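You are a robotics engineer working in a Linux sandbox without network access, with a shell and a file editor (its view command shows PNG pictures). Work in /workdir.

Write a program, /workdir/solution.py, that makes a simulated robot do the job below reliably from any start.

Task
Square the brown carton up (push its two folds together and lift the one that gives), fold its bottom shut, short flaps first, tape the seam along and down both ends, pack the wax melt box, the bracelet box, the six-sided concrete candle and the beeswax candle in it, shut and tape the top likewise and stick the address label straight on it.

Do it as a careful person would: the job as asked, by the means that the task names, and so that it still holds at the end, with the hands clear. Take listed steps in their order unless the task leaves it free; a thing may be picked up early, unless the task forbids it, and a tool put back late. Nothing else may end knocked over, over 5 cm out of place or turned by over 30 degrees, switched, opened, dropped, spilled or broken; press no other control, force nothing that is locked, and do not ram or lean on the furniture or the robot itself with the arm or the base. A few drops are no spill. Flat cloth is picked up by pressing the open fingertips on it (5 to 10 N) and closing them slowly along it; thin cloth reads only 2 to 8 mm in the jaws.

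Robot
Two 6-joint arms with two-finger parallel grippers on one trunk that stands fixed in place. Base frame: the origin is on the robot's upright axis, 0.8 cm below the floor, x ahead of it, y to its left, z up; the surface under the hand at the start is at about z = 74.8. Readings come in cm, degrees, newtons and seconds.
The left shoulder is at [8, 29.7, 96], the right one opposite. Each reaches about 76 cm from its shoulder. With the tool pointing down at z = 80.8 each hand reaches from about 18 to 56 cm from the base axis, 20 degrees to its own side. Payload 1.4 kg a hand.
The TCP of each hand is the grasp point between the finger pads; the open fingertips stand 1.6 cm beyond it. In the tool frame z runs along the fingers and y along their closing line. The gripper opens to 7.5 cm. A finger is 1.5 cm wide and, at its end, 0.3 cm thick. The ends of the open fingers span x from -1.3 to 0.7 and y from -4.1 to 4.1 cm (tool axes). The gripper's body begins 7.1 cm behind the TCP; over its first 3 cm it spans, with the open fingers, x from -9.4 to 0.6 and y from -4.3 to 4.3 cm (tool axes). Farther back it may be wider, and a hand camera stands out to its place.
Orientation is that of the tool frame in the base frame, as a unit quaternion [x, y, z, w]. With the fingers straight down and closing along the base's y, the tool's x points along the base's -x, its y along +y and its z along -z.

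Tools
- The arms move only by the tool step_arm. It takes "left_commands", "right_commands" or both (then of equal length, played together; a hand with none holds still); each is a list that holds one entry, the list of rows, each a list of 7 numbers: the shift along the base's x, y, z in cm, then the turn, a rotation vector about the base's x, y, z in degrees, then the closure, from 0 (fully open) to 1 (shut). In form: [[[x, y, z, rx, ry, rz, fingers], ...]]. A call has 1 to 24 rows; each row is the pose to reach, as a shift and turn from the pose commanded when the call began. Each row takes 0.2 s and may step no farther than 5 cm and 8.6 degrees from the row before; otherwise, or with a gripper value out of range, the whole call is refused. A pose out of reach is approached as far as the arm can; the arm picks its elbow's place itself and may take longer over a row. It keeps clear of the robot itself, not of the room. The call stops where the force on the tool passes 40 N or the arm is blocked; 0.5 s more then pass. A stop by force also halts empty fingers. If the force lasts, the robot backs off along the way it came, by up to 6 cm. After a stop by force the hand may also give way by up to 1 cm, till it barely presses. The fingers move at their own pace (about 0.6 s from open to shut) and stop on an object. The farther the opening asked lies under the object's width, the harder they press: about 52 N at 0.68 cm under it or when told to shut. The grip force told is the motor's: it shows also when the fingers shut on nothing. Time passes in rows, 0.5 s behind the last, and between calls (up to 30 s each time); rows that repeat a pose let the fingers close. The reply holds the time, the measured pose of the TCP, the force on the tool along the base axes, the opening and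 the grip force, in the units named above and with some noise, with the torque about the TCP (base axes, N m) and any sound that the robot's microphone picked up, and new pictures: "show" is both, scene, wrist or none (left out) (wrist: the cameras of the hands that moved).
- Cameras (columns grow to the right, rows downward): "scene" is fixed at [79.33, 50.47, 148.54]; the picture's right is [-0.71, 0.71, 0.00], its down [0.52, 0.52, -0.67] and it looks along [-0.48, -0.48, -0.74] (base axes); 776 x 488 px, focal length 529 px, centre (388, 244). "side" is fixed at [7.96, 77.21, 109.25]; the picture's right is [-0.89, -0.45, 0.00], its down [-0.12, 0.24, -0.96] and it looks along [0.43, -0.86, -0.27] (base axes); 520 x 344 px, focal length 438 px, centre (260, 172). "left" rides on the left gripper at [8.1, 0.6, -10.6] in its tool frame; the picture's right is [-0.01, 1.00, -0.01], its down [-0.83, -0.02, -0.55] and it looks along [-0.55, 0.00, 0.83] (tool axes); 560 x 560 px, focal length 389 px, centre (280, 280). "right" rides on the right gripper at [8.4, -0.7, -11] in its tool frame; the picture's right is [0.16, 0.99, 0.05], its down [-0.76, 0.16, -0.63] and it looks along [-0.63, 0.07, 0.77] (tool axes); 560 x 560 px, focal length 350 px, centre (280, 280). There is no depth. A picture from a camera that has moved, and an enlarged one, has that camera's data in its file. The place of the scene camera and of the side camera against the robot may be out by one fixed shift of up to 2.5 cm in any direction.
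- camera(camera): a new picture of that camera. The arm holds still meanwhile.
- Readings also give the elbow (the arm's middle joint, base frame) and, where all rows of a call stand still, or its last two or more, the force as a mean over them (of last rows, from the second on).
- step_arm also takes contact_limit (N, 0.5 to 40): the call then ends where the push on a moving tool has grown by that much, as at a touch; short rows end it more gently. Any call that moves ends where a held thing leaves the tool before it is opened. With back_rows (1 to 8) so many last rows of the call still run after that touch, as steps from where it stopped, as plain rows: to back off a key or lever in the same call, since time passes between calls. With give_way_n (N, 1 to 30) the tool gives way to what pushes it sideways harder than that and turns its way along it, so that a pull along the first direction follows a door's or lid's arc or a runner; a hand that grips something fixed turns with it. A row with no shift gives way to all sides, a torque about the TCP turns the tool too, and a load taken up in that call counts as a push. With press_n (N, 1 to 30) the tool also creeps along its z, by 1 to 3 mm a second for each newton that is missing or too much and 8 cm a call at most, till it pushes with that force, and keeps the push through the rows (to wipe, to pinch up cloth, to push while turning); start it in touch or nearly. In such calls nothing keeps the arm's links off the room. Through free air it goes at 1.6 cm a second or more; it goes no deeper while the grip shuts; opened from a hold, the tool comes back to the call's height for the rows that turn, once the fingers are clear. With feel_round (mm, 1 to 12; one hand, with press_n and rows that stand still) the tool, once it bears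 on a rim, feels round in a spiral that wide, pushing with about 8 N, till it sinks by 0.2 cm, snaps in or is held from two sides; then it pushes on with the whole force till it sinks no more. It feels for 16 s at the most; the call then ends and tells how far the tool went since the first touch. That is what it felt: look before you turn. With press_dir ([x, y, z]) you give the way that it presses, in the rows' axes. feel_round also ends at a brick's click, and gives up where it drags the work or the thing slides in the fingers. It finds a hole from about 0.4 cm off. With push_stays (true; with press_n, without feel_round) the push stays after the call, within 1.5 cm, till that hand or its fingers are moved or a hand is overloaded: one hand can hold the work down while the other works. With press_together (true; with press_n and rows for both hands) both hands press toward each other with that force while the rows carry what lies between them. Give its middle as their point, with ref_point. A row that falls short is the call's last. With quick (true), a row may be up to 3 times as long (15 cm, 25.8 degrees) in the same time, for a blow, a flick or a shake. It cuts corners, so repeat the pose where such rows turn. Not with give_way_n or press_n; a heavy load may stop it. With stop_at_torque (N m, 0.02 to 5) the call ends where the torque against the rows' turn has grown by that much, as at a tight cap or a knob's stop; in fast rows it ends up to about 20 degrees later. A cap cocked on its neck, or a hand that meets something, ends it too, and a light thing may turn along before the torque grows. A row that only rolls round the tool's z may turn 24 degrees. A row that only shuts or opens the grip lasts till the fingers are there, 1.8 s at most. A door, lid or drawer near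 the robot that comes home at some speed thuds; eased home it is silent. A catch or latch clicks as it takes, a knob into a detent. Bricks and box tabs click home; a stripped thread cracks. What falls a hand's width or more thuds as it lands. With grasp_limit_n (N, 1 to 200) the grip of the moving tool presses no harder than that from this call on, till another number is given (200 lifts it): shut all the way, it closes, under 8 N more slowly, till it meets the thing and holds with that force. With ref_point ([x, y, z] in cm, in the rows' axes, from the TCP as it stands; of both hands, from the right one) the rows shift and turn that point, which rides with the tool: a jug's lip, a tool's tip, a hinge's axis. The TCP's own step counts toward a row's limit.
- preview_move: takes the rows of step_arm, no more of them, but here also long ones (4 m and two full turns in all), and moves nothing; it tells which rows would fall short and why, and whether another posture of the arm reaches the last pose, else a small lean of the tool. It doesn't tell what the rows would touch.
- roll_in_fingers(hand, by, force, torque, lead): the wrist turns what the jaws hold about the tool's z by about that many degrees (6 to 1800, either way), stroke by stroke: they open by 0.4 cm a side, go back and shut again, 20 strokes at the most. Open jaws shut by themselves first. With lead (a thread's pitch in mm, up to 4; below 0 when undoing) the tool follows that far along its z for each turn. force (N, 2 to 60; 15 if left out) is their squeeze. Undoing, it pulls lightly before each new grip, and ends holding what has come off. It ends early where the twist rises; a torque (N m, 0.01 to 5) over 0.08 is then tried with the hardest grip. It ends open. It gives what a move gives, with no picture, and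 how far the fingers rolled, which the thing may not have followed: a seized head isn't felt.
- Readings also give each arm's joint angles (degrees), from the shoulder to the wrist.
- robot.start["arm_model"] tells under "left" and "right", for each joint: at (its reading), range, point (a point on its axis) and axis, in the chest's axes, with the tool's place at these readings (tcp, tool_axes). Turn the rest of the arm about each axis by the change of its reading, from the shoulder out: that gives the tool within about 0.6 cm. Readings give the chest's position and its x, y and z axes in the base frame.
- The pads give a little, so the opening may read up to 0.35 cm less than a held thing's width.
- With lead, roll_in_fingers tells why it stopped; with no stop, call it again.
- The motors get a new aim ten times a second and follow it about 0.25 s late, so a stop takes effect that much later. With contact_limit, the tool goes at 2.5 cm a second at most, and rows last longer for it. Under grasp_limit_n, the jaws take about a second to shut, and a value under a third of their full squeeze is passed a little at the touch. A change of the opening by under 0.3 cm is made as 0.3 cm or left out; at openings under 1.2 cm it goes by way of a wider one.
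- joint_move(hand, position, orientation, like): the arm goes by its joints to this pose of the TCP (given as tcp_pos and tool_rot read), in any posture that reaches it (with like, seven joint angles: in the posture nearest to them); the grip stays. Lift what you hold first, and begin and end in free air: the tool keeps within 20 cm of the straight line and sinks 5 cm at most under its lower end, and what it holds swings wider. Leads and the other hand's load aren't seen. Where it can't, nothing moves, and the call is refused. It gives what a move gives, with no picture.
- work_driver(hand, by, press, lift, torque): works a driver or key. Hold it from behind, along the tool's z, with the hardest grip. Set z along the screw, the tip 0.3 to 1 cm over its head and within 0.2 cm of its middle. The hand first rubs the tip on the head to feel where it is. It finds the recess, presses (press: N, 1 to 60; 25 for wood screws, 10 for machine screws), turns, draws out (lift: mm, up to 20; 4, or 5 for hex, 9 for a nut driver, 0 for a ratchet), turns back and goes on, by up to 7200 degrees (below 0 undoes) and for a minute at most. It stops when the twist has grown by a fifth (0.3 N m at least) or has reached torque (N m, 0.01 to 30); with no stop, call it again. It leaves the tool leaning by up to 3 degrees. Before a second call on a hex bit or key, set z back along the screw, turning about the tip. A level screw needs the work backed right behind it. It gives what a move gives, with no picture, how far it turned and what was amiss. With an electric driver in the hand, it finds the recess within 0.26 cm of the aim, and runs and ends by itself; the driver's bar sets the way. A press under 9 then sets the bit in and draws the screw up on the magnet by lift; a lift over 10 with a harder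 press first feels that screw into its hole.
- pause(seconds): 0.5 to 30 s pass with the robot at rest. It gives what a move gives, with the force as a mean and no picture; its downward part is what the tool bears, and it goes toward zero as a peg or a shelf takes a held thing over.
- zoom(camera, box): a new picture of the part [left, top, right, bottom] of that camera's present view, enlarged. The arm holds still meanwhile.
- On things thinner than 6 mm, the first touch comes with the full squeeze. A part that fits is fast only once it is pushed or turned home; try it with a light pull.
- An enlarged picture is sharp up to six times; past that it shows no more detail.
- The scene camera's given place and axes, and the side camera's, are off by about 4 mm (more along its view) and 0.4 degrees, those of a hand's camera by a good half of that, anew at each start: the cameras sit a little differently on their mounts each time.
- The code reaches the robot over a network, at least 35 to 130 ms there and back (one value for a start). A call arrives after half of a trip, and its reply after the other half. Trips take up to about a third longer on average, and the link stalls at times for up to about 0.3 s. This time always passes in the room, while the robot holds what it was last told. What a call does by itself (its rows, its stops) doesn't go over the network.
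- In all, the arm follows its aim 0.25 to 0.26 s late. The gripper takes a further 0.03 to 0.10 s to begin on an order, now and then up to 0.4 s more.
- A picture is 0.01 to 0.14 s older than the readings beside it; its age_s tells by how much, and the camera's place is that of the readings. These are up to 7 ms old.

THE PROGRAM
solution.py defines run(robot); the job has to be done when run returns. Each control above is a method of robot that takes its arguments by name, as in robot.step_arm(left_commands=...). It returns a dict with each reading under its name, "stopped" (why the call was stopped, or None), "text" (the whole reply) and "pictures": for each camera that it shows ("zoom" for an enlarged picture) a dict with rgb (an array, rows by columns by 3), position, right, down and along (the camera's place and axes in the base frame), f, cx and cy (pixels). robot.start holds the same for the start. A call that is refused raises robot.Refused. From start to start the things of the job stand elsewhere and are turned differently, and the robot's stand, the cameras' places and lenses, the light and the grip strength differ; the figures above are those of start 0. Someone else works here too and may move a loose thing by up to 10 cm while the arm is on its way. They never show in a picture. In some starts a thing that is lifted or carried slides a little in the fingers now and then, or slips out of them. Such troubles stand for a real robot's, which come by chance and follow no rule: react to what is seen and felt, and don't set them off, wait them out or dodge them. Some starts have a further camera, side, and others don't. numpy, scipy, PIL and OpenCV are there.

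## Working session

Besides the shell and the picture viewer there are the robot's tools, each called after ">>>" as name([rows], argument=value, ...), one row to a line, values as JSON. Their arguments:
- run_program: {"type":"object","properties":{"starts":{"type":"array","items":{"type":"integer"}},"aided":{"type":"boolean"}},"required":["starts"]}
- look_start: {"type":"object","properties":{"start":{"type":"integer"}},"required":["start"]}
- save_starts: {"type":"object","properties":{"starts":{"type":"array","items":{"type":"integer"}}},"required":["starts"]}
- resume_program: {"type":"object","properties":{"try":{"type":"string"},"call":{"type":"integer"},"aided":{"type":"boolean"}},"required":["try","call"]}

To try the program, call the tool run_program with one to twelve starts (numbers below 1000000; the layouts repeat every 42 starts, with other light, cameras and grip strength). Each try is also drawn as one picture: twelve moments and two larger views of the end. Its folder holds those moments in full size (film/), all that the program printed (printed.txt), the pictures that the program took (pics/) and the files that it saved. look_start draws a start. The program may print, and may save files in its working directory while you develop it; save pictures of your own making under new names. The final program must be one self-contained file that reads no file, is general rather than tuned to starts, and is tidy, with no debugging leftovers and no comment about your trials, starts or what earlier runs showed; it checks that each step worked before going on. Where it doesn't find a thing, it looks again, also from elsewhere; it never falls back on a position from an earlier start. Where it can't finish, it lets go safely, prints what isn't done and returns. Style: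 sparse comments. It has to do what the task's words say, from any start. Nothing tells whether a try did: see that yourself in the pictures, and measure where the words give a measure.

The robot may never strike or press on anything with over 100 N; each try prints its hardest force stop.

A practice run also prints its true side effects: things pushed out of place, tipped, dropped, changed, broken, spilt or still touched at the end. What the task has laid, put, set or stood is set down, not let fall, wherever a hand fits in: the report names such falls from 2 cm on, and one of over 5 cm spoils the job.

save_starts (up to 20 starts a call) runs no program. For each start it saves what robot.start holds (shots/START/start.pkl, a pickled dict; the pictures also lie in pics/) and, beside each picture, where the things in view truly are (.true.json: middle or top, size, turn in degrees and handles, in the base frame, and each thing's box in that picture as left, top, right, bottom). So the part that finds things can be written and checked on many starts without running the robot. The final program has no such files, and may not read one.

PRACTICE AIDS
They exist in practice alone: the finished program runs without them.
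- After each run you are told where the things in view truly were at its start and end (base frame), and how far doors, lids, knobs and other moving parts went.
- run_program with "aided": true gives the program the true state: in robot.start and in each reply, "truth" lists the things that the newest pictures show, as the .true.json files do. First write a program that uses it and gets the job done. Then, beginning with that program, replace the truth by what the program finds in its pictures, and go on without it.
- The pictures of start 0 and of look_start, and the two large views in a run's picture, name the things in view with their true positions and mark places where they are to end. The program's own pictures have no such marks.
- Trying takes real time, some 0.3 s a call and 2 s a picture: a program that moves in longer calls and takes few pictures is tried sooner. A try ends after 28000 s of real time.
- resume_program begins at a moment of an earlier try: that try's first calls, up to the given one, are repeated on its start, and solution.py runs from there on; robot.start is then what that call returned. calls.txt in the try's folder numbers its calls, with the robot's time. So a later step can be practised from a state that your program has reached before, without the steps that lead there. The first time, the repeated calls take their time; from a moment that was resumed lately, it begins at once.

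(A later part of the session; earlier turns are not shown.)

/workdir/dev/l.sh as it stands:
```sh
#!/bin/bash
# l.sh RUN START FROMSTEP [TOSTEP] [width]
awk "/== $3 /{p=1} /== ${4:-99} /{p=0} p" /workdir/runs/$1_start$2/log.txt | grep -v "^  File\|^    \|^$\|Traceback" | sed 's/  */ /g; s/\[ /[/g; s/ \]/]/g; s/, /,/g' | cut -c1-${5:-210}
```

```bash
cd /workdir && cat src/h_tape.py
```

```text
# ---------------------------------------------------------------- taping and turning over

END = LONG / 2 + BOARD + ROLLER_RADIUS
# Roller along the seam and above the top, the gun's pitch, push outward and downward, the gun's yaw.
TAPE_START = ((END + 2.5, 3, 37), (END + 2.5, -1.2, 45, 0, 0, -8), (END + 1.8, -4.8, 55, 0, 0, -14))
TAPE_FAR_END = ((END + .5, -5, 58, -7, 0, -15), (END + .4, -3.2, 57, -7, 0, -13), (END + .3, -1.5, 55, -7, 0, -9))
TAPE_FAR_EDGE = ((END, .1, 52, -7, -1, -6), (END - .4, .9, 49, -6, 0, -3), (END - 1.8, 1.2, 46, -4.5, 3))
TAPE_TOP = tuple((x, ROLLER_RADIUS - .3, pitch, -pull, 6) for x, pitch, pull in (
    (8.6, 45, 3.5), (8.6, 45, 1), (5.5, 44, 4.5), (2, 43, 4.5), (-2, 40, 4.5), (-5.5, 35, 4.5), (-9, 31, 4.5), (-9, 31, 1)))
TAPE_NEAR_EDGE = ((-10.3, .9, 30, -3, 4), (-END, .6, 30, -2, 1), (-END - .1, -.4, 30))
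TAPE_NEAR_END = ((-END + .3, -.8, 30, 6, 1), (-END + .3, -2.6, 29, 7.5, 2), (-END + .3, -4.5, 28, 7.5, 3))
TAPE_CUT = ((-END + .6, -4.5, 40, 7.5, 2), (-END + .8, -4.5, 50, 7, 2), (-END + .4, -4.5, 58, 6, 3))
TAPE_OFF = ((-15.5, -5, 52),)
PIVOT = vec(-3.5, 0, 1.2 - TALL / 2)


def roll_tape(grasp, top, stages):
    """Aims for the gun's roller on the lengthwise carton."""
    def aim(x, z, pitch, outward=0, down=0, yaw=0):
        G = spin(yaw) @ turn(pitch * Y) @ turn(90 * X)
        return Aim(vec(x, 0, top + z), G @ grasp.R, None, vec(outward, 0, -down), PAD + (ROLLER - grasp.point) @ grasp.R)

    return [aim(*stage) for stage in stages]


class Taper(Folder):
    def taping_site(self, rim):
        sites = self.sites(np.arange(42, 54), np.arange(-7, 4), range(18, 40, 3))
        counter = span_short_flaps(rim, 0, 1.5, 0) if rim < TALL + 2 else back_wall(rim, 2.5)
        stages = TAPE_START + TAPE_NEAR_EDGE + TAPE_NEAR_END + TAPE_OFF
        aims = {self.left: [push_left_flap(rim, -2, .5), counter, push_left_flap(rim, 5.6, 0, 0, 25)],
                self.right: [pinch_right_flap(rim), push_right_flap(rim, .4, 4.8), hold_right_flap(rim, -4, 1),
                             *roll_tape(grasp_on(self.gun, self.gun.tilt, 0), rim, stages)]}
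        cost = norm((sites - vec(47, -2, self.level, 28)) / vec(10, 10, 1, 20), axis=1)
        return self.choose_site(sites, cost, .85 * FOOTPRINT, aims, [self.gun])

    def tape(self):
        """Up the far end, along the seam and down the near end, while the left hand holds the carton."""
        rig, gun, left, right = self.rig, self.gun, self.left, self.right
        grasp, = self.pick(gun, lambda: [grasp_on(gun, gun.tilt, 0)])
        site, rim = self.carton.x, rim_height(self.carton.x)
        hold, track = partial(push_left_flap, rim + .1), site[:4].copy()

        def roll(stages, face=ZERO, speed=.6):
            """Keeps to the seam, and takes the face that the roller presses on to be where it is felt."""
            rig.heard = ''
            for aim in roll_tape(grasp, rim + BOARD, stages):
                self.play(track, {right: [aim]}, speed, swing=3)
                S = spin(site[3])
                off = (right.point(aim.by) - site[:3]) @ S - aim.point
                shift = (track - site[:4])[:3] @ S * (1 - face) + .8 * off * face - .6 * off * Y
                track[:3] = site[:3] + S @ np.clip(shift, -1.2, 1.2)
                log('roller', *roller_state(self, grasp), shift.round(1))
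            return rig.heard

        self.go(right, site, roll_tape(grasp, rim + BOARD, TAPE_START)[0], .7)
        grasp = self.in_hand(gun, grasp)
        roll(TAPE_START, speed=1)
        self.play(self.seat, {left: [hold(-2.4, -.5, 18, ahead=2, roll=28)]})
        sounds = [roll(TAPE_FAR_END, X)]
        roll(TAPE_FAR_EDGE)
        roll(TAPE_TOP[:2], Z)
        self.play(self.seat, {left: [hold(-2.4, .6, 2, roll=28), hold(-1, 1.5, roll=28)]}, 1.5)
        self.play(site, {left: [hold(5.6, 1.5, 0, 60, -1), hold(5.6, 0, 12, 60, -1)]}, 1.5)
        sounds.append(roll(TAPE_TOP[2:], Z))
        self.play(site, {left: [hold(5.6, 1.5, 0, 60, -1), hold(5.6, 1.5, 0, 25, 0), hold(5.6, -.3, 15, 25, 0)]})
        roll(TAPE_NEAR_EDGE)
        sounds.append(roll(TAPE_NEAR_END, X).partition('snap')[0])
        roll(TAPE_CUT)
        roll(TAPE_OFF, speed=1.5)
        self.play(site, {left: [hold(5.6, 2, 0, 25, 0), hold(13, 6, 0, 25, 0)]}, 2)
        self.put(gun, gun.x[:4], grasp)
        log('sounds', sounds)
        if not all('rip' in heard and 'snap' not in heard for heard in sounds):
            raise Failed('the tape did not run off in one piece')
        self.check_tape()

    def check_tape(self):
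        carton, self.taped = self.carton, True
        carton.x[LEFT_FLAP:FAR_FLAP + 1] = 90
        views = self.watch(*self.rig.arms)
        top = rim_height(carton.x) + BOARD
        strip = partial(upright, [cuboid(-LONG / 2 - BOARD, LONG / 2 + BOARD, -2.4, 2.4, top, top + .01)])
        found = fit(strip, carton.x[:4], (1, 1, 0, 3), views)
        log('strip', found.evidence, (found.x[:3] - carton.x[:3]) @ spin(carton.x[3]), found.x[3] - carton.x[3])
        if found.evidence < .35 or norm(found.x[:3] - carton.x[:3]) > 1.8:
            raise Failed('the tape does not cover the seam')

    def put_gun_back(self):
        """As near to where it lay at first as the carton allows."""
        def distance(sites):
            return norm(wrap(sites - self.gun_home) / vec(3, 3, 1, 20), axis=-1)

        self.rig.stand_by(self.left)
        if distance(self.gun.x[:4]) > 1:
            sites = self.gun_home + np.stack(grid(range(-12, 13), range(-20, 5), [0], range(-30, 31, 10)), -1)
            room = self.room_for(self.gun, sites, dots(self.neighbours(self.gun)) * (X + Y))
            self.shift(self.gun, sites, np.sqrt(distance(sites)) + 3 * lack(room, 1.5))
        self.rig.stand_by(self.right)

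    def side_grip(self, arm, stages):
        """A corner of the closed pads against a long wall, so turned that the arm gets through all the stages."""
        azimuth, dip, flip = grid(range(-36, 37, 3), range(6, 28, 3), (1, -1))
        z = toward(azimuth - 90 * arm.side) * cos(dip)[:, None] - np.outer(sin(dip), Z)
        R = frame(z, flip[:, None] * np.cross(z, Y))

        def aims(R):
            return [seen_from_base(site, Aim(vec(x, arm.side * (SHORT / 2 + .5 + out), height),
                                             turn(arm.side * twist * Y) @ R, 1, -arm.side * push * Y))
                    for site, x, height, out, push, twist in stages]

        cost = 8 * (abs(R[:, 1, 0]) - .35) ** 2
        best, flaw = self.rig.choose({arm: postures(arm, np.zeros(4), aims(R))}, cost, 2,
                                     opening=0, shape=self.obstacles(self.carton), alone=True)
        log('side', flaw, azimuth[best], dip[best], R[best, 1], margin(postures(arm, np.zeros(4), aims(R[best]))).round())
        return aims(R[best])

    def swing_over(self):
        """Lifts the carton between two fingertips near its open end; twisting them lets it swing freely."""
        carton, arms = self.carton, self.rig.arms
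        if carton.x[4] < 0:
            raise Failed('the carton has rolled the wrong way')
        now, (x, _, z) = carton.x[:4], tumbled(PIVOT, carton.x[4])
        goal, squeeze = vec(43, 0, self.level, 10), (8, 11, 6, 13)[self.rig.attempt]
        goal[0] += max(0, 1.5 - self.inset(upright([FOOTPRINT], goal)[0]).min())
        legs = [[(now, x, z + .8, 3.5, 0, 0)],
                [(now, x, z, 1.5, 0, 0), (now, x, z, 0, 0, 0), (now, x, z, 0, squeeze, 0)],
                [(now, x, z + 3, 0, squeeze, 0), *((goal, x, 20, 0, squeeze, twist) for twist in (0, *(8, -8) * 4, 0))],
                [(goal, *place, 0, squeeze, 0) for place in ((-7, 19.5), (-3, 17), (1, 15))],
                [(goal, *place, 0, squeeze, 0) for place in ((2.5, 12), (3.5, 9.2))],
                [(goal, 3.5, 9.2, 0, 0, 0), (goal, 3.5, 10, 3.5, 0, 0)]]
        paths, spans = {arm: self.side_grip(arm, sum(legs, [])) for arm in arms}, []
        for arm in arms:
            self.go(arm, np.zeros(4), paths[arm].pop(0))
        for leg in legs[1:]:
            if spans and spans[-1] < spans[0] - .7:
                raise Failed('the carton has slipped from the fingertips')
            self.play(np.zeros(4), {arm: [path.pop(0) for _ in leg] for arm, path in paths.items()}, .7, rest=3)
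            spans.append(norm(self.left.point() - self.right.point()))
            log('span', spans[-1].round(2))
        carton.x = np.r_[goal, 180]

    def watch_tumbling(self):
        self.watch_angle(0, self.carton.x[4:], (-90, 0, 90, 180))

    def turn_over(self):
        carton = self.carton
        if carton.model is standing_carton:
            carton.model, carton.x, self.taped = tumbling_carton, np.r_[carton.x[:4], 0], False
        if carton.x[4] != 180:
            self.swing_over()
            self.watch_tumbling()
        if carton.x[4] != 180:
            raise Failed('the carton does not swing over')
        carton.model, carton.x = standing_carton, np.r_[carton.x[:4], 90, 0, 0, 0, 0, 90]
```

```bash
cd /workdir && dev/l.sh 076 44 7 8 230 | head -70; cat dev/h.py
```

```text
256 520s == 7 turn_over
256 520s side 0.0 -9.0 24.0 [0.43 0. -0.9] [11. 15. 18. 18. 19. 23. 20. 26. 20. 26. 20. 26. 20. 26. 23. 24. 23. 22. 21. 21. 21. 20.]
256 520s side 1.0588314702071284 -36.0 27.0 [0.69 -0. 0.72] [22. 22. 22. 22. 22. 26. 21. 26. 21. 26. 21. 26. 21. 26. 26. 17. 25. 25. 25. 25. 25. 30.]
257 525s swing_over:1882 L[39.8 4.7 83.4] F[1 0 3] w0.00 m11 C[45.2,2.9,87.0] y-146 t90 w87/- B92,93,90,90 T1,0,0,- 
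258 528s swing_over:1882 R[52.6 -14.7 84.] F[1 0 2] w0.00 m20 C[45.2,2.9,87.0] y-146 t90 w-/93 B92,93,90,90 T-,0,0,6 
259 531s swing_over:1886 L[41.9 1.5 83.1] F[-6 8 -1] w0.00 m15 R[50.3 -11.8 82.1] F[10 -8 -3] w0.00 m20 C[45.8,3.0,87.6] y-149 t92 w-/93 B92,93,90,90 T-,0,0,6 
259 531s span 15.72
262 543s swing_over:1886 L[41.9 6.4 94.9] F[-6 -1 0] w0.00 m17 R[43.3 -7.6 94.5] F[5 0 -1] w0.00 m20 C[49.3,7.0,87.0] y-173 t90 w-/93 B92,92,90,90 T-,0,0,5 
262 543s span 14.12
262 543s !!TROUBLE the carton has slipped from the fingertips
263 545s withdraw:2176 R[42.7 -10.2 101.4] F[-1 2 -4] w0.00 m26 C[49.3,7.0,87.0] y-173 t90 w87/93 B92,92,90,90 T-,0,0,- 
264 548s look:829 L[42. 8.8 98.4] F[1 -1 -2] w0.00 m27 C[49.3,7.0,87.0] y-173 t90 w87/93 B92,92,90,90 T-,0,0,- 
266 549s look:829 R[40.2 -13.6 99.7] F[5 -1 0] w0.00 m16 C[49.3,7.0,87.0] y-173 t90 w87/93 B92,92,90,90 T-,0,0,- 
268 549s tube 0.51 [49.81 -0.52 74.04 6.62 0.] ERR[-0.4 0.1 -0.2] -0 C[49.3,7.0,87.0] y-173 t90 w87/93 B92,92,90,90 T-,0,0,-
268 549s side 0.0 15.0 27.0 [0.51 0. -0.86] [17. 18. 19. 19. 21. 18. 24. 13. 24. 13. 24. 13. 24. 13. 18. 11. 15. 22. 23. 24. 24. 22.]
268 549s side 0.0 -9.0 27.0 [-0.47 0. 0.88] [23. 24. 25. 25. 25. 24. 24. 24. 24. 24. 24. 24. 24. 24. 24. 24. 24. 24. 24. 24. 24. 19.]
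269 553s swing_over:1882 L[45.2 10.7 83.5] F[-1 0 3] w0.00 m17 C[49.3,7.0,87.0] y-173 t90 w87/93 B92,92,90,90 T-,0,0,- 
270 559s swing_over:1882 R[47.7 -12.6 83.5] F[-6 1 2] w0.00 m23 C[49.3,7.0,87.0] y-173 t90 w-/93 B92,92,90,90 T-,0,0,5 
271 562s swing_over:1886 L[45.4 6.8 83.] F[-4 11 -2] w0.00 m18 R[47. -8.5 82.8] F[2 -11 -2] w0.00 m19 C[49.3,6.9,87.0] y-173 t90 w-/93 B92,92,90,90 T-,0,0,5 
271 562s span 15.4
273 573s swing_over:1886 L[41.4 5.4 96.2] F[-3 1 -2] w0.00 m13 R[43.3 -6.8 95.2] F[5 -2 -1] w0.00 m18 C[47.0,8.4,87.0] y-177 t90 w87/93 B92,92,90,90 T-,-,1,6 
273 573s span 12.41
273 573s !!TROUBLE the carton has slipped from the fingertips
274 575s withdraw:2176 R[43.8 -9.3 103.2] F[-5 3 -3] w0.00 m16 C[47.0,8.4,87.0] y-177 t90 w87/93 B92,92,90,90 T-,0,1,- 
275 578s look:829 L[40.9 11.4 96.] F[2 -1 0] w0.00 m17 C[47.0,8.4,87.0] y-177 t90 w87/93 B92,92,90,90 T-,0,1,- 
277 580s look:829 R[45.8 -17.1 96.8] F[7 0 2] w0.00 m19 C[47.0,8.4,87.0] y-177 t90 w87/93 B92,92,90,90 T-,0,1,- 
279 580s tube 0.54 [46.79 0.94 74.04 2.77 0.] ERR[-0.6 0.2 -0.2] -0 C[47.0,8.4,87.0] y-177 t90 w87/93 B92,92,90,90 T-,0,1,-
279 580s side 0.0 -18.0 27.0 [0.53 0. -0.85] [16. 23. 23. 23. 21. 23. 20. 26. 20. 26. 20. 26. 20. 26. 23. 23. 23. 23. 23. 23. 23. 23.]
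279 580s side 0.032163259449796 -3.0 27.0 [-0.46 0. 0.89] [23. 24. 25. 25. 25. 22. 22. 15. 22. 15. 22. 15. 22. 15. 22. 22. 22. 22. 22. 22. 22. 18.]
280 586s swing_over:1882 L[43. 12.3 83.5] F[-8 -1 1] w0.00 m16 C[47.0,8.4,87.0] y-177 t90 w87/93 B92,92,90,90 T-,0,1,- 
281 588s swing_over:1882 R[43.7 -10.9 83.3] F[-2 0 3] w0.00 m22 C[47.0,8.4,87.0] y-177 t90 w-/93 B92,92,90,90 T-,0,1,6 
282 591s swing_over:1886 L[42.7 8.7 82.6] F[6 7 -3] w0.00 m20 R[43.4 -7. 82.9] F[2 -6 -1] w0.00 m22 C[47.0,8.5,87.0] y-178 t90 w-/93 B92,92,90,90 T-,0,1,6 
282 591s span 15.76
284 602s swing_over:1886 L[42. 6.5 94.7] F[-1 -1 0] w0.00 m17 R[43.9 -7.6 94.4] F[8 0 0] w0.00 m15 C[46.4,7.3,87.0] y-174 t90 w87/93 B92,92,90,90 T-,-,1,6 
284 602s span 14.3
284 602s !!TROUBLE the carton has slipped from the fingertips
285 604s withdraw:2176 L[42.2 9.5 100.5] F[-7 -1 -3] w0.00 m11 C[46.4,7.3,87.0] y-174 t90 w87/93 B92,92,90,90 T-,0,-,6 
286 606s withdraw:2176 R[41. -10.6 100.] F[0 1 -3] w0.00 m8 C[46.4,7.3,87.0] y-174 t90 w87/93 B92,92,90,90 T-,-,1,6 
287 609s look:829 L[38.3 14.9 99.2] F[8 1 2] w0.00 m12 C[46.4,7.3,87.0] y-174 t90 w87/93 B92,92,90,90 T-,-,1,6 
289 611s look:829 R[47.4 -17.2 99.6] F[-7 0 -4] w0.00 m8 C[46.4,7.3,87.0] y-174 t90 w87/93 B92,92,90,90 T-,-,1,6 
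291 611s tube 0.5 [46.45 -0.12 74.04 5.37 0.] ERR[-0.7 0.2 -0.2] -1 C[46.4,7.3,87.0] y-174 t90 w87/93 B92,92,90,90 T-,-,1,6
291 611s side 0.21106492926945464 18.0 27.0 [0.53 0. -0.85] [7. 8. 9. 9. 11. 16. 22. 10. 22. 10. 22. 10. 22. 10. 16. 9. 13. 19. 21. 22. 22. 19.]
291 611s side 0.0 -21.0 18.0 [-0.46 0. 0.89] [12. 11. 11. 11. 11. 23. 17. 23. 17. 23. 17. 23. 17. 23. 23. 14. 21. 23. 23. 23. 23. 19.]
292 616s swing_over:1882 L[41.6 11.1 83.2] F[5 -1 -4] w0.00 m7 C[46.4,7.3,87.0] y-174 t90 w87/93 B92,92,90,90 T-,0,1,- 
293 618s swing_over:1882 R[44. -12.1 83.1] F[0 0 3] w0.00 m12 C[46.4,7.3,87.0] y-174 t90 w-/93 B92,92,90,90 T-,0,1,6 
294 622s swing_over:1886 L[42.2 7.2 83.] F[-6 14 0] w0.00 m8 R[43.5 -8.1 82.8] F[0 -14 -2] w0.00 m11 C[46.6,7.3,87.0] y-176 t90 w-/93 B92,92,90,90 T-,0,1,6 
294 622s span 15.39
296 632s swing_over:1886 L[41.5 4.9 96.6] F[-5 2 -1] w0.00 m11 R[42.5 -6.9 94.8] F[5 1 -2] w0.00 m11 C[44.6,8.0,87.0] y-168 t90 w87/93 B92,92,90,90 T-,0,-,5 
296 632s span 11.93
296 632s !!TROUBLE the carton has slipped from the fingertips
297 635s withdraw:2176 R[42.2 -9.8 105.] F[-1 2 -3] w0.00 m13 C[44.6,8.0,87.0] y-168 t90 w87/93 B92,92,90,90 T-,0,1,- 
298 638s look:829 L[37.7 13.6 100.9] F[1 0 -2] w0.00 m21 C[44.6,8.0,87.0] y-168 t90 w87/93 B92,92,90,90 T-,-,1,5 
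300 640s look:829 R[40.2 -12.6 99.4] F[4 1 -1] w0.00 m18 C[44.6,8.0,87.0] y-168 t90 w-/93 B92,92,90,90 T-,0,1,5 
302 640s tube 0.52 [45.72 0.6 74.04 12.2 0.] ERR[-0.5 0.1 -0.2] 0 C[44.6,8.0,87.0] y-168 t90 w-/93 B92,92,90,90 T-,0,1,5
302 640s side 0.026720857668111147 -18.0 24.0 [0.5 0. -0.87] [20. 20. 20. 20. 20. 20. 17. 23. 17. 23. 17. 23. 17. 23. 20. 20. 20. 20. 20. 19. 19. 20.]
302 640s side 0.0 -21.0 21.0 [-0.49 0. 0.87] [16. 21. 20. 20. 21. 25. 20. 25. 20. 25. 20. 25. 20. 25. 25. 17. 24. 25. 25. 25. 25. 21.]
303 645s swing_over:1882 L[39.8 11.3 83.4] F[-5 -2 2] w0.00 m20 C[44.6,8.0,87.0] y-168 t90 w87/93 B92,92,90,90 T-,0,1,- 
304 648s swing_over:1882 R[44.7 -11.5 83.3] F[0 0 3] w0.00 m16 C[44.6,8.0,87.0] y-168 t90 w-/93 B92,92,90,90 T-,0,1,5 
305 652s swing_over:1886 L[40.7 7.5 82.9] F[4 13 -2] w0.00 m16 R[43.4 -7.7 82.7] F[-3 -12 3] w0.00 m17 C[45.3,7.9,87.0] y-172 t90 w-/93 B92,92,90,90 T-,0,1,5 
305 652s span 15.46
307 662s swing_over:1886 L[42.2 5.9 95.3] F[-9 -2 0] w0.00 m12 R[42.5 -6.6 95.1] F[7 -1 -1] w0.00 m17 C[45.1,7.4,87.0] y-177 t90 w87/93 B92,92,90,90 T-,-,1,5 
307 662s span 12.53
307 662s !!TROUBLE the carton has slipped from the fingertips
308 664s withdraw:2176 L[42.3 6. 104.3] F[-6 -1 -2] w0.00 m16 C[45.1,7.4,87.0] y-177 t90 w87/93 B92,92,90,90 T-,0,-,5 
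309 667s withdraw:2176 R[42.4 -9.3 102.6] F[-1 2 -3] w0.00 m16 C[45.1,7.4,87.0] y-177 t90 w87/93 B92,92,90,90 T-,-,1,5 
310 669s look:829 L[41.6 12.5 97.] F[-8 1 -3] w0.00 m8 C[45.1,7.4,87.0] y-177 t90 w87/93 B92,92,90,90 T-,-,1,5 
312 672s look:829 R[37.1 -9.2 98.5] F[1 1 -2] w0.00 m24 C[45.1,7.4,87.0] y-177 t90 w87/93 B92,92,90,90 T-,0,1,- 
314 672s tube 0.51 [44.66 -0.12 74.04 2.77 0.] ERR[-0.8 0.1 -0.2] -0 C[45.1,7.4,87.0] y-177 t90 w87/93 B92,92,90,90 T-,0,1,-
314 672s side 0.020053719790141304 -15.0 27.0 [0.51 0. -0.86] [23. 23. 22. 22. 22. 23. 20. 27. 20. 27. 20. 27. 20. 27. 23. 24. 23. 23. 23. 23. 23. 23.]
314 672s side 0.0 -9.0 27.0 [-0.47 0. 0.88] [25. 25. 24. 24. 26. 24. 24. 24. 24. 24. 24. 24. 24. 24. 24. 24. 24. 24. 24. 24. 24. 19.]


# ================================================================ dev harness
import pickle, time, traceback, glob, os, sys
np.set_printoptions(precision=2, suppress=True, linewidth=220)
cv2.setNumThreads(1)
DEV = dict(n=0, truth={}, seen={}, t=0.)
def log(*a):
    if not a: return
    with open('log.txt', 'a') as f: print(f"{DEV['n']} {DEV['t']:.0f}s", *a, file=f)
def flaps():
    T = DEV['truth']; o = ''
    g = lambda n: '%.0f' % T['brown carton ' + n]['now'] if DEV['seen'].get('brown carton ' + n) == DEV['n'] else '-'
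    if DEV['seen'].get('brown carton') == DEV['n']: c = T['brown carton']; o = f"C{c['centre']} y{c['yaw']:.0f} t{c['tilt']} "
    return o + 'w' + '/'.join(g(s + ' wall') for s in ('left', 'back')) + ''.join(' ' + k[0].upper() + ','.join(g(f'{s} {k} flap') for s in ('left', 'right', 'front', 'back')) for k in ('bottom', 'top'))
def miss(thing, x):
    n = {'concrete candle': 'six-sided concrete candle', 'tape gun': 'red tape gun', 'label': 'address label', 'carton': 'brown carton'}.get(thing.name, thing.name)
    t = DEV['truth'].get(n)
    if not t: return ''
    old = '' if DEV['seen'][n] == DEV['n'] else '(old)'
    c = vec(t['centre']); mine = corners(thing.model(x)[:1]).mean(0) if hasattr(thing, 'nominal') else x[:3]
    if thing.name == 'carton': mine = min((thing.model(x)[k].mean((0, 1)) for k in (0, 6)), key=lambda m: norm(m - c))
    return f"ERR{old}{(mine - c).round(1)} {wrap(x[3] - t['yaw'], 30 if 'candle' in n else 90):.0f}" + (f" k{x[6] * thing.nominal[2] / t['size'][2]:.2f}" if hasattr(thing, 'nominal') else '')
def roller_state(j, grasp):
    if not DEV['truth']: return ()
    x = j.carton.x; S = spin(x[3]); o = x[:3] + (rim_height(x) + BOARD) * Z; G = j.right.pose()[1] @ grasp.R.T
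    g = DEV['truth']['red tape gun']; hv = vec(g['handles'][0]) - g['centre']; p = 191 - np.degrees(np.arctan2(hv[2], -np.hypot(*hv[:2])))
    true = g['centre'] + spin(g['yaw']) @ turn(p * Y) @ turn(90 * X) @ ROLLER
    c = DEV['truth']['brown carton']; yaw = x[3] + wrap(c['yaw'] - x[3], 180); T = spin(yaw); w = vec(c['centre'])
    oc = w - np.sign((w - x[:3]) @ S[:, 1]) * 7.675 * T[:, 1] + (TALL / 2 + BOARD) * Z
    return ((j.right.point(PAD + (ROLLER - grasp.point) @ grasp.R) - o) @ S).round(1), round(-np.degrees(np.arcsin(G[2, 0]))), 'true', ((true - oc) @ T).round(1), round(p), round(g['yaw'] - yaw), g['tilt'], 'f', push_estimate(j.right, PAD + (ROLLER - grasp.point) @ grasp.R, x[3])
def push_estimate(arm, by, yaw):
    nudged = arm.q + np.degrees(1e-4) * np.eye(6); J = (arm.point(by, nudged) - arm.point(by)) * 1e4
    tq = (inverse(arm.side, *arm.order[:2]) - arm.q) * JOINT_STIFFNESS
    if arm.weight: m = arm.load.mean(0); tq -= (arm.point(m, nudged) - arm.point(m))[:, 2] * 1e4 * arm.weight
    w = 1 / vec(150, 150, 150, 15, 15, 15)
    return (np.linalg.lstsq(J * w[:, None], tq * w, rcond=None)[0] @ spin(yaw)).round().astype(int)
class Recorder:
    def __init__(s, robot): s.r, s.start, s.Refused = robot, robot.start, robot.Refused
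    def __getattr__(s, tool):
        def call(**k):
            r = getattr(s.r, tool)(**k); DEV['n'] += 1; DEV['t'] = r.get('time_s', DEV['t'])
            for t in r.get('truth', []): DEV['truth'][t['name']] = t; DEV['seen'][t['name']] = DEV['n']
            slim = {**r, 'pictures': {c: {a: b for a, b in p.items() if a != 'rgb'} for c, p in r.get('pictures', {}).items()}}
            with open('rec.pkl', 'ab') as f: pickle.dump((DEV['n'], tool, k, slim), f)
            return r
        return call
_move = Rig.move
def logged_move(self, paths, *a, **k):
    fr = [f for f in traceback.extract_stack() if f.name not in ('logged_move', 'travel', 'grip', 'go', 'play')]
    where = f'{fr[-1].name}:{fr[-1].lineno}'; h = len(self.heard)
    try: _move(self, paths, *a, **k)
    except Failed as e: where += f' !!STOP {e}'; raise
    finally:
        (c1, r1), (c2, r2) = (arm.balls() for arm in self.arms); gap = (cdist(c1, c2) - r2 - r1[:, None]).min()
        log(' ', where, *[f"{arm.hand[0].upper()}{arm.point().round(1)} F{arm.force.round().astype(int)} w{arm.width:.2f} m{min(margin(inverse(arm.side, *o[:2])) for o in paths[arm]):.0f}" for arm in paths], f'gap{gap:.1f}' if gap < 3 else '', flaps(), self.heard[h:])
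Rig.move = logged_move
class Saver(pickle.Pickler):
    def persistent_id(s, o):
        if isinstance(o, Recorder): return 'robot'
        if callable(o) and globals().get(getattr(o, '__name__', '')) is o: return o.__name__
def load_job(file, robot):
    class Loader(pickle.Unpickler):
        def persistent_load(s, n): return robot if n == 'robot' else globals()[n]
    job, dev = Loader(open(file, 'rb')).load(); DEV.update(dev); job.rig.attempt = 0; return job
def run(robot):
    robot = Recorder(robot); first = 0; t0 = robot.start['time_s']
    if t0 > 1:
        for file in sorted(glob.glob('/workdir/runs/*/ck_*.pkl'), key=os.path.getmtime, reverse=True):
            _, k, n, t, x = os.path.basename(file)[:-4].split('_')
            if abs(float(t) - t0) < .3 and abs(float(x) - robot.start['left_tcp_pos'][0]) < .3: break
        else: raise SystemExit('no checkpoint at %s' % t0)
        job, first = load_job(file, robot), int(k)
    else: job = Job(robot); pickle.dump(robot.start, open('start.pkl', 'wb'))
    for k, (step, _) in list(enumerate(Job.STEPS))[first:LAST + 1]:
        log('==', k, step)
        try: job.do(step) if hasattr(job, 'do') else getattr(job, step)()
        except Exception as e:
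            log(traceback.format_exc()); print('FAILED', k, step, repr(e)[:200]); job.give_up(); break
        job.rig.wait(.5)
        Saver(open(f"ck_{k + 1}_{DEV['n']}_{DEV['t']:.2f}_{job.left.told[0][0]:.2f}.pkl", 'wb')).dump((job, DEV))
    import resource
    print('cpu %.0f s, %.0f MB' % (time.process_time(), resource.getrusage(0).ru_maxrss / 1e3))
```

```bash
cd /workdir && for s in 42 43 44 45 47 50 52 53 54; do echo "#$s"; dev/l.sh 076 $s 7 8 100 | grep "span\|side\|TROUBLE" | tr '\n' ';' | sed 's/[0-9]* [0-9]*s //g' | cut -c1-900; echo; done
```

```text
#42
side 0.015296101614918733 -15.0 15.0 [0.36 0. -0.93] [13. 17. 20. 20. 20. 12. 9. 15. 9. 15.;side 3.910030944235965 -36.0 27.0 [0.69 -0. 0.72] [21. 21. 21. 21. 21. 17. 12. 23. 12. 23. ;span 15.77;span 15.88;span 15.71;span 15.8;span 22.91;

#43
side 0.0 -12.0 18.0 [0.37 0. -0.93] [10. 14. 17. 17. 17. 14. 11. 17. 11. 17. 11. 17. 11. 17;side 0.029151642096063128 -33.0 24.0 [0.64 -0. 0.77] [17. 20. 20. 20. 20. 18. 13. 23. 13. 2;span 15.93;span 14.79;!!TROUBLE the carton has slipped from the fingertips;side 0.0 -6.0 18.0 [0.32 0. -0.95] [14. 15. 16. 16. 16. 18. 15. 21. 15. 21. 15. 21. 15. 21.;side 0.0 -15.0 18.0 [0.4 0. 0.92] [14. 15. 16. 16. 16. 16. 15. 17. 15. 17. 15. 17. 15. 17. ;span 15.65;span 14.61;!!TROUBLE the carton has slipped from the fingertips;side 0.0 -6.0 24.0 [0.42 0. -0.91] [19. 20. 21. 21. 21. 24. 20. 26. 20. 26. 20. 26. 20. 26.;side 0.0 0.0 21.0 [-0.36 0. 0.93] [17. 17. 17. 17. 17. 17. 17. 12. 17. 12. 17. 12. 17. 12. ;span 15.93;span 14.68;!!TROUBLE the carton has slipped from the fingertips;side 0.0 -3.0 24.0 [0.41 0. -0.91] [21. 22. 24. 24. 24. 26. 23. 21. 23. 21. 23. 21. 23. 21.;side 0.0 -15.0 15.0 [-0.36 0. 0

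#44
side 0.0 -9.0 24.0 [0.43 0. -0.9] [11. 15. 18. 18. 19. 23. 20. 26. 20. 26. 20. 26. 20. 26. ;side 1.0588314702071284 -36.0 27.0 [0.69 -0. 0.72] [22. 22. 22. 22. 22. 26. 21. 26. 21. 26.;span 15.72;span 14.12;!!TROUBLE the carton has slipped from the fingertips;side 0.0 15.0 27.0 [0.51 0. -0.86] [17. 18. 19. 19. 21. 18. 24. 13. 24. 13. 24. 13. 24. 13.;side 0.0 -9.0 27.0 [-0.47 0. 0.88] [23. 24. 25. 25. 25. 24. 24. 24. 24. 24. 24. 24. 24. 24.;span 15.4;span 12.41;!!TROUBLE the carton has slipped from the fingertips;side 0.0 -18.0 27.0 [0.53 0. -0.85] [16. 23. 23. 23. 21. 23. 20. 26. 20. 26. 20. 26. 20. 26;side 0.032163259449796 -3.0 27.0 [-0.46 0. 0.89] [23. 24. 25. 25. 25. 22. 22. 15. 22. 15. 2;span 15.76;span 14.3;!!TROUBLE the carton has slipped from the fingertips;side 0.21106492926945464 18.0 27.0 [0.53 0. -0.85] [7. 8. 9. 9. 11. 16. 22. 10. 22. 10. 22.;side 0.0 -21.0 18.0 [-0.46 0. 0.8

#45
side 0.05499896640462238 -18.0 21.0 [0.46 0. -0.89] [13. 16. 19. 19. 20. 18. 15. 21. 15. 21;side 0.027580112887693322 -33.0 12.0 [0.57 -0. 0.82] [9. 9. 9. 9. 9. 21. 19. 24. 19. 24. 19;span 15.99;span 15.92;span 15.77;span 15.75;span 23.0;

#47
side 0.0 -12.0 18.0 [0.37 0. -0.93] [11. 16. 19. 19. 19. 13. 10. 16. 10. 16. 10. 16. 10. 16;side 23.013930829273164 -36.0 27.0 [0.69 -0. 0.72] [-18. -1. 14. 14. 13. 15. 10. 21. 10. 21;span 16.38;span 14.39;!!TROUBLE the carton has slipped from the fingertips;side 0.0 3.0 24.0 [0.41 0. -0.91] [21. 23. 24. 24. 24. 22. 27. 17. 27. 17. 27. 17. 27. 17. ;side 0.010829810608096723 -21.0 9.0 [0.39 -0. 0.92] [12. 14. 16. 16. 16. 13. 12. 13. 12. 13;span 15.55;span 15.78;span 15.7;span 15.64;span 23.01;

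#50
side 0.0 -18.0 18.0 [0.43 0. -0.9] [11. 14. 17. 17. 17. 14. 11. 17. 11. 17. 11. 17. 11. 17.;side 0.0008468803830425007 -30.0 18.0 [0.57 -0. 0.82] [11. 14. 14. 14. 14. 19. 15. 23. 15. ;span 16.05;span 14.72;!!TROUBLE the carton has slipped from the fingertips;side 0.0 0.0 21.0 [0.36 0. -0.93] [19. 21. 22. 22. 22. 21. 25. 16. 25. 16. 25. 16. 25. 16. ;side 0.005613594021107345 -21.0 6.0 [0.37 -0. 0.93] [13. 16. 17. 17. 18. 13. 13. 13. 13. 13;span 15.5;span 15.67;span 15.49;span 15.54;span 23.08;

#52
side 0.0 -15.0 15.0 [0.36 0. -0.93] [13. 16. 19. 19. 19. 13. 10. 16. 10. 16. 10. 16. 10. 16;side 0.6097108259271669 -36.0 27.0 [0.69 -0. 0.72] [20. 20. 20. 20. 20. 17. 12. 22. 12. 22.;span 15.97;span 15.86;span 16.16;span 15.86;span 22.87;

#53
side 0.004442759948220241 -12.0 18.0 [0.37 0. -0.93] [10. 13. 16. 16. 17. 15. 13. 18. 13. 1;side 0.041488236148730706 -33.0 24.0 [0.64 -0. 0.77] [10. 17. 17. 17. 17. 17. 13. 23. 13. 2;span 15.85;span 14.81;!!TROUBLE the carton has slipped from the fingertips;side 0.0 -6.0 24.0 [0.42 0. -0.91] [20. 21. 22. 22. 22. 25. 22. 28. 22. 28. 22. 28. 22. 28.;side 0.0 -3.0 21.0 [0.36 -0. 0.93] [14. 14. 14. 14. 14. 14. 13. 15. 13. 15. 13. 15. 13. 15.;span 15.63;span 14.17;!!TROUBLE the carton has slipped from the fingertips;side 0.0 -15.0 21.0 [0.43 0. -0.9] [16. 17. 17. 17. 17. 17. 14. 20. 14. 20. 14. 20. 14. 20.;side 0.0 -3.0 21.0 [0.36 -0. 0.93] [15. 15. 14. 14. 14. 14. 13. 15. 13. 15. 13. 15. 13. 15.;span 15.88;span 15.06;!!TROUBLE the carton has slipped from the fingertips;side 0.0 -18.0 18.0 [0.43 0. -0.9] [14. 14. 13. 13. 13. 14. 11. 17. 11. 17. 11. 17. 11. 17.;side 0.0 -3.0 24.0 [-0.41 0. 0.

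#54
side 0.0 -9.0 18.0 [0.34 0. -0.94] [10. 14. 17. 17. 17. 17. 14. 20. 14. 20. 14. 20. 14. 20.;side 0.0 -30.0 24.0 [0.61 -0. 0.79] [16. 19. 19. 19. 19. 19. 14. 24. 14. 24. 14. 24. 14. 24;span 15.62;span 14.78;!!TROUBLE the carton has slipped from the fingertips;side 0.0 -15.0 18.0 [0.4 0. -0.92] [14. 14. 14. 14. 14. 14. 11. 17. 11. 17. 11. 17. 11. 17.;side 0.0 -18.0 21.0 [0.46 -0. 0.89] [17. 18. 19. 19. 19. 19. 19. 20. 19. 20. 19. 20. 19. 20;span 15.65;span 14.45;!!TROUBLE the carton has slipped from the fingertips;side 0.0 -9.0 24.0 [0.43 0. -0.9] [20. 20. 21. 21. 21. 23. 20. 26. 20. 26. 20. 26. 20. 26. ;side 0.00829892557559684 -18.0 15.0 [0.4 -0. 0.92] [14. 16. 17. 17. 17. 14. 14. 15. 14. 15.;span 15.77;span 15.84;span 15.76;span 15.79;span 22.97;
```

```bash
cd /workdir && cat src/d_rig.py | sed -n 1,215p; sed -n 1,110p src/f_goods.py
```

```text
# ---------------------------------------------------------------- the robot

# How far the truth may lie from the readings: joint zeros, base shift, base tilt, camera shift, camera turn.
ARM_ERROR = vec(.6, .6, .8, 2.2, 1.5, 2.5, .7, .7, .7, .4, .4, .4, .25, .25, .4, .25, .25, .25)
SCENE_ERROR = vec(1.4, 1.4, 1.4, .4, .4, .4)
VIEW_SPREAD = vec(.15, .15, .15, .3, .3, .3)
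LEANS = np.stack(grid(*[range(-18, 19, 3)] * 3), -1)
Order = namedtuple('Order', 'p R grip')


def lack(value, wanted):
    """A cost that is 0 where the value is ample and 3 where it is nil."""
    return 3 * np.maximum(0, 1 - value / wanted) ** 2


def told_place(picture):
    return vec(picture['position']), np.column_stack([picture[key] for key in ('right', 'down', 'along')])


def row_named(text):
    return int(re.search(r'row (\d+)', text)[1])


class Arm:
    """Translates between true poses on one side and readings and orders on the other."""

    def __init__(self, hand, start):
        self.hand, self.side = hand, 1 if hand == 'left' else -1
        self.error = 0 * ARM_ERROR
        self.read(start)
        p, R = self.told
        self.order, self.adrift = Order(p, R, 0), False
        eye, axes = told_place(start['pictures'][hand])
        self.mount = (eye - p) @ R, R.T @ axes
        self.let_go()

    def read(self, reply):
        hand = self.hand
        self.told = vec(reply[hand + '_tcp_pos']), Rotation.from_quat(reply[hand + '_tool_rot']).as_matrix()
        self.q = inverse(self.side, *self.told)
        self.width, self.force = reply[hand + '_grip_width'], vec(reply[hand + '_contact_force'])

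    def carry(self, shape, weight=0.):
        p, R = self.pose()
        self.load, self.weight = (corners(shape) - p) @ R, weight

    def let_go(self):
        self.load, self.weight = np.zeros((0, 3)), 0.

    def true(self, points):
        return (points - shoulder(self.side)) @ turn(-self.error[9:12]) + shoulder(self.side) + self.error[6:9]

    def pose(self, q=None):
        p, R, _ = skeleton(self.side, (self.q if q is None else q) + self.error[:6])
        return self.true(p), turn(self.error[9:12]) @ R

    def point(self, by=TIP, q=None):
        p, R = self.pose(q)
        return p + R @ by

    def camera(self, q=None):
        p, R = self.pose(q)
        offset, axes = twisted(self.mount, self.error[12:])
        return p + R @ offset, R @ axes

    def joints(self, point, R, by=TIP):
        """The joint readings at which the tool's point `by` truly is at the given point."""
        tilt, base = turn(self.error[9:12]), shoulder(self.side)
        return inverse(self.side, (point - R @ by - base - self.error[6:9]) @ tilt + base, tilt.T @ R) - self.error[:6]

    def at(self, q, grip=None):
        return Order(*skeleton(self.side, np.clip(q, JOINT_LOW - 3.5, JOINT_HIGH + 3.5))[:2], grip)

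    def to(self, point, R, grip=None, force=ZERO, by=TIP):
        """The order under which the soft joints bear the load and push with the force at that pose."""
        q = self.joints(point, R, by)
        if margin(q) < -2:
            options = self.joints(point, turn(LEANS) @ R, by)
            q = options[np.argmin(norm(LEANS, axis=1) - 5 * np.minimum(margin(options), -2))]
        nudged = q + np.degrees(1e-4) * np.eye(6)
        torque = (self.point(by, nudged) - self.point(by, q)) @ force
        if self.weight:
            middle = self.load.mean(0)
            torque += (self.point(middle, nudged) - self.point(middle, q))[:, 2] * self.weight
        return self.at(q + 1e4 * torque / JOINT_STIFFNESS, grip)

    def shifted(self, shift, grip=None):
        return Order(self.order.p + shift, self.order.R, grip)

    def balls(self, q=None, opening=None):
        """Spheres that cover the load, hand and arm; the last six are the upper arm."""
        p, R, (motor, knuckle, elbow, root) = skeleton(self.side, (self.q if q is None else q) + self.error[:6])
        local = np.vstack([np.pad(self.load, ((0, 0), (0, 1))), hand_balls(self.width if opening is None else opening)])
        links = [motor, *np.linspace(knuckle, elbow, 7), *np.linspace(elbow, root, 7)[1:]]
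        centres = np.concatenate([p[..., None, :] + local[:, :3] @ np.swapaxes(R, -1, -2), np.stack(links, -2)], -2)
        return self.true(centres), np.r_[local[:, 3], [4.4] * len(links)]


class Rig:
    """Moves both arms clear of the obstacles and takes pictures."""

    BODY = [cuboid(-20, 16.3, -42, 42, 60, 89.3), column(-3, 0, 6, 89, 170, 6)]
    WALLS = [cuboid(-60, 90, 78, 99, 60, 170), cuboid(-60, 90, -99, -78, 60, 170)]

    def __init__(self, robot, obstacles):
        self.robot, self.obstacles = robot, obstacles
        self.left, self.right = self.arms = [Arm(hand, robot.start) for hand in ('left', 'right')]
        self.scene_picture, self.scene_error = robot.start['pictures']['scene'], 0 * SCENE_ERROR
        self.random, self.attempt, self.heard = np.random.default_rng(0), 0, ''

    @property
    def troubles(self):
        return Failed, ValueError, self.robot.Refused

    def other(self, arm):
        return self.right if arm is self.left else self.left

    def call(self, tool, **arguments):
        reply = getattr(self.robot, tool)(**arguments)
        for arm in self.arms:
            if arm.hand + '_tcp_pos' in reply:
                arm.read(reply)
        self.heard += str(reply.get('heard', ''))
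        return reply

    def wait(self, seconds):
        self.call('pause', seconds=seconds)

    def move(self, paths, speed=3., swing=7., rest=1, **options):
        """Plays the arms' lists of orders together, at so many cm and degrees a row."""
        rows = {arm: [arm.order] for arm in paths}
        for goals in zip(*paths.values()):
            legs = [(own, own[-1], goal, turn_of(goal.R @ own[-1].R.T)) for own, goal in zip(rows.values(), goals)]
            count = 1 + int(max(max(norm(b.p - a.p) / speed, norm(w) / swing) for _, a, b, w in legs))
            for own, a, b, w in legs:
                own += [Order(a.p + f * (b.p - a.p), turn(f * w) @ a.R, a.grip if b.grip is None else b.grip)
                        for f in np.arange(1, count + 1) / count]
        rows = {arm: own[1:] + own[-1:] * rest for arm, own in rows.items()}
        shortfall = 0
        while any(rows.values()):
            reply = self.call('step_arm', **options, **{
                arm.hand + '_commands': [[np.r_[p - arm.order.p, turn_of(R @ arm.order.R.T), grip].tolist()
                                          for p, R, grip in own[:24]]] for arm, own in rows.items()})
            stop, short, done = reply['stopped'], ''.join(reply[key] for key in reply if 'out of reach' in key), 24
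            if stop and 'left the tool' in stop and not any(len(arm.load) for arm in rows):
                for arm, own in rows.items():
                    arm.order, arm.adrift = Order(*arm.told, own[:24][-1].grip), True
                return self.move({arm: own[row_named(stop) - 1:] for arm, own in rows.items()}, speed, swing, 0, **options)
            if short and not stop:
                done, shortfall = row_named(short), shortfall + 1
                stop = short if shortfall > 3 else None
            for arm, own in rows.items():
                arm.order = Order(*arm.told, own[:24][-1].grip) if stop else own[:done][-1]
                arm.adrift |= bool(stop or short) or 'press_n' in options
            if stop:
                raise Failed(stop)
            rows = {arm: own[done:] for arm, own in rows.items()}

    def grip(self, arm, closure, force=200):
        self.move({arm: [arm.shifted(ZERO, closure)]}, rest=0, grasp_limit_n=force)

    def gap(self, arm, q, opening=None, shape=None, alone=False):
        """Clearance of one or many postures from the obstacles and the other arm."""
        centres, radii = arm.balls(q, opening)
        shape = self.BODY + self.WALLS + (self.obstacles() if shape is None else shape)
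        gap = clearance(centres[..., :-6, :], radii[:-6], shape)
        camera, upper_arm = centres[..., -15:-14, :], centres[..., -7:, :]
        gap = np.minimum(gap, norm(camera - upper_arm, axis=-1).min(-1) - 7)
        if alone:
            return gap
        others, sizes = self.other(arm).balls()
        gaps = np.full(centres.shape[:-1], 99.)
        near = ((centres > others.min(0) - 13) & (centres < others.max(0) + 13)).all(-1)
        gaps[near] = (cdist(centres[near], others) - sizes).min(1)
        return np.minimum(gap, (gaps - radii).min(-1) - 2)

    def choose(self, series, cost, room=2.5, **options):
        """Index and flaw of the best of many series of postures: cheap, clear of things, off the joints' ends."""
        series = {arm: q.reshape(len(cost), -1, 6) for arm, q in series.items()}
        flaw = sum(lack(margin(q).min(1), 10) for q in series.values())
        cost = cost + self.random.uniform(0, self.attempt / 2, len(cost))
        best, total = None, np.inf
        for batch in np.array_split(np.argsort(cost + flaw), 1 + len(cost) // 60):
            if (cost + flaw)[batch[0]] >= total:
                break
            for arm, q in series.items():
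                flaw[batch] += lack(self.gap(arm, q[batch], **options).min(1), room)
            k = batch[np.argmin((cost + flaw)[batch])]
            if (cost + flaw)[k] < total:
                best, total = k, (cost + flaw)[k]
        return best, flaw[best]

    def route(self, arm, start, goal, opening, count=8):
        """Postures from start to goal, by a roadmap whose links are checked as they are needed."""
        ends, weights = vec(start, goal), vec(1, 1, 1, .6, .6, .4)
        tight = self.gap(arm, ends, opening)

        def shortfall(q):
            need = np.minimum((tight + .1 * cdist(q * weights, ends * weights)).min(1), 3) - .5
            return np.maximum(0, need - self.gap(arm, q, opening))

        p, R = arm.pose(ends)
        nodes = [arm.joints(p + up * Z - back * R[..., 2], R, ZERO) for up in (0, 5, 12) for back in (0, 5, 12)][1:]
        nodes += [middle + self.random.normal(0, size, (count, 6)) / weights
                  for middle in (start, goal, ends.mean(0)) for size in (8, 18, 35)]
        nodes = np.vstack(nodes)
        nodes = np.vstack([ends, nodes[(margin(nodes) > 3) & (shortfall(nodes) == 0)]])
        lengths = cdist(nodes * weights, nodes * weights)
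        costs, lacks = lengths + 10, {}
        while True:
            before = shortest_path(costs, indices=1, return_predecessors=True)[1]
            way = [0]
            while way[-1] != 1:


# ---------------------------------------------------------------- handling

PAD = vec(-.3, 0, 1)
Aim = namedtuple('Aim', 'point R grip force by', defaults=(None, ZERO, TIP))


def closure(opening):
    return float(np.clip(1 - opening / 7.5, 0, 1))


def seen_from_base(site, aim):
    """An aim that is given at a site (x, y, z and yaw), or at many sites."""
    S = spin(site[..., 3])
    return aim._replace(point=site[..., :3] + dot(S, aim.point[..., None, :]), R=S @ aim.R, force=S @ aim.force)


def postures(arm, sites, aims):
    aims = [seen_from_base(sites, aim) for aim in aims]
    return np.stack([arm.joints(aim.point, aim.R, aim.by) for aim in aims], -2)


def above(aim, height, back=0.):
    return aim._replace(point=aim.point + height * Z - back * aim.R[..., 2], force=ZERO)


def grasp_on(item, tilt, roll, cant=0., along=0.):
    cant, along = (vec(value)[..., None] * toward(roll) for value in (cant, along))
    return Aim(item.hold + along, turn(cant) @ leaning(tilt, roll, roll), by=PAD)


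def one_of(aims, index):
    return aims._replace(point=aims.point[index], R=aims.R[index])


def rolled(grasp, angle):
    return grasp._replace(point=grasp.point @ turn(-angle * X), R=turn(angle * X) @ grasp.R)


def dots(shape):
    """Points round the solids' ends."""
    return np.vstack([np.linspace(solid, np.roll(solid, 1, 1), 5).reshape(-1, 3) for solid in shape])


class Handler(Bench):
    """Picks things up and sets them down."""

    def go(self, arm, site, aim, pace=1.):
        self.rig.travel(arm, arm.to(*seen_from_base(site, aim)), pace)

    def play(self, site, paths, speed=1., **options):
        self.rig.move({arm: [arm.to(*seen_from_base(site, aim)) for aim in aims] for arm, aims in paths.items()},
                      speed, **options)

    def settle(self, arm, site, aim, tolerance=.2):
        """Makes up for the arm's lag, and returns the site as it then has to be ordered."""
        wanted, site = seen_from_base(site, aim).point, site[:4].copy()
        for _ in range(3):
            lag = wanted - arm.point(aim.by)
            if norm(lag) < tolerance:
                break
            site[:3] += .8 * np.clip(lag, -1, 1)
            self.play(site, {arm: [aim]})
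        return site

    def take(self, arm, thing, widths, force, weight=0.):
        opened = arm.order.grip
        self.rig.grip(arm, 1, force)
        if not widths[0] < arm.width < widths[1]:
            self.rig.grip(arm, opened)
            raise Failed(f'the {thing.name} is not in the fingers')
        arm.carry(thing.shape, weight)
        thing.held = arm

    def release(self, thing, site, opening):
        arm, thing.held, thing.upset = thing.held, None, False
        thing.x[:4] = site[:4]
        arm.let_go()
        self.rig.grip(arm, closure(opening))

    def arm_for(self, item):
        return self.left if item.side > 0 else self.right

    def pick(self, item, plan):
        """Lifts the item by the grasp that the plan returns first."""
        arm, planned = self.arm_for(item), None
        for _ in range(8):
            views = self.find(arm, item)
            hidden = planned is not None and norm(item.x[:2] - planned[:2]) < .7
            chosen, planned = plan(), item.x
            if chosen is None:
                planned = None
                continue
            grasp = chosen[0]
            self.go(arm, item.x, above(grasp, 5.5)._replace(grip=closure(max(item.span + 2, 5))))
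            views.append(self.rig.view(arm))
            if hidden or self.recognise(item, views[-1:]) and norm(item.x[:2] - planned[:2]) < 1:
                self.recognise(item, views)
                self.play(item.x, {arm: [above(grasp, 3.5), grasp]}, contact_limit=22)
                self.take(arm, item, item.span + vec(-.7, .6), item.squeeze, item.weight)
                item.grasp = grasp
                self.play(item.x, {arm: [above(grasp, 6)]}, 1.5)
                return chosen
        raise Failed(f'the {item.name} could not be picked up')

    def in_hand(self, item, grasp):
        """The grasp as the hand's camera shows it, since things slide in the fingers."""
        arm = item.held
        views = [self.rig.view(arm)] + ([self.rig.scene(arm.point(), 20)] if item is self.gun else [])
```

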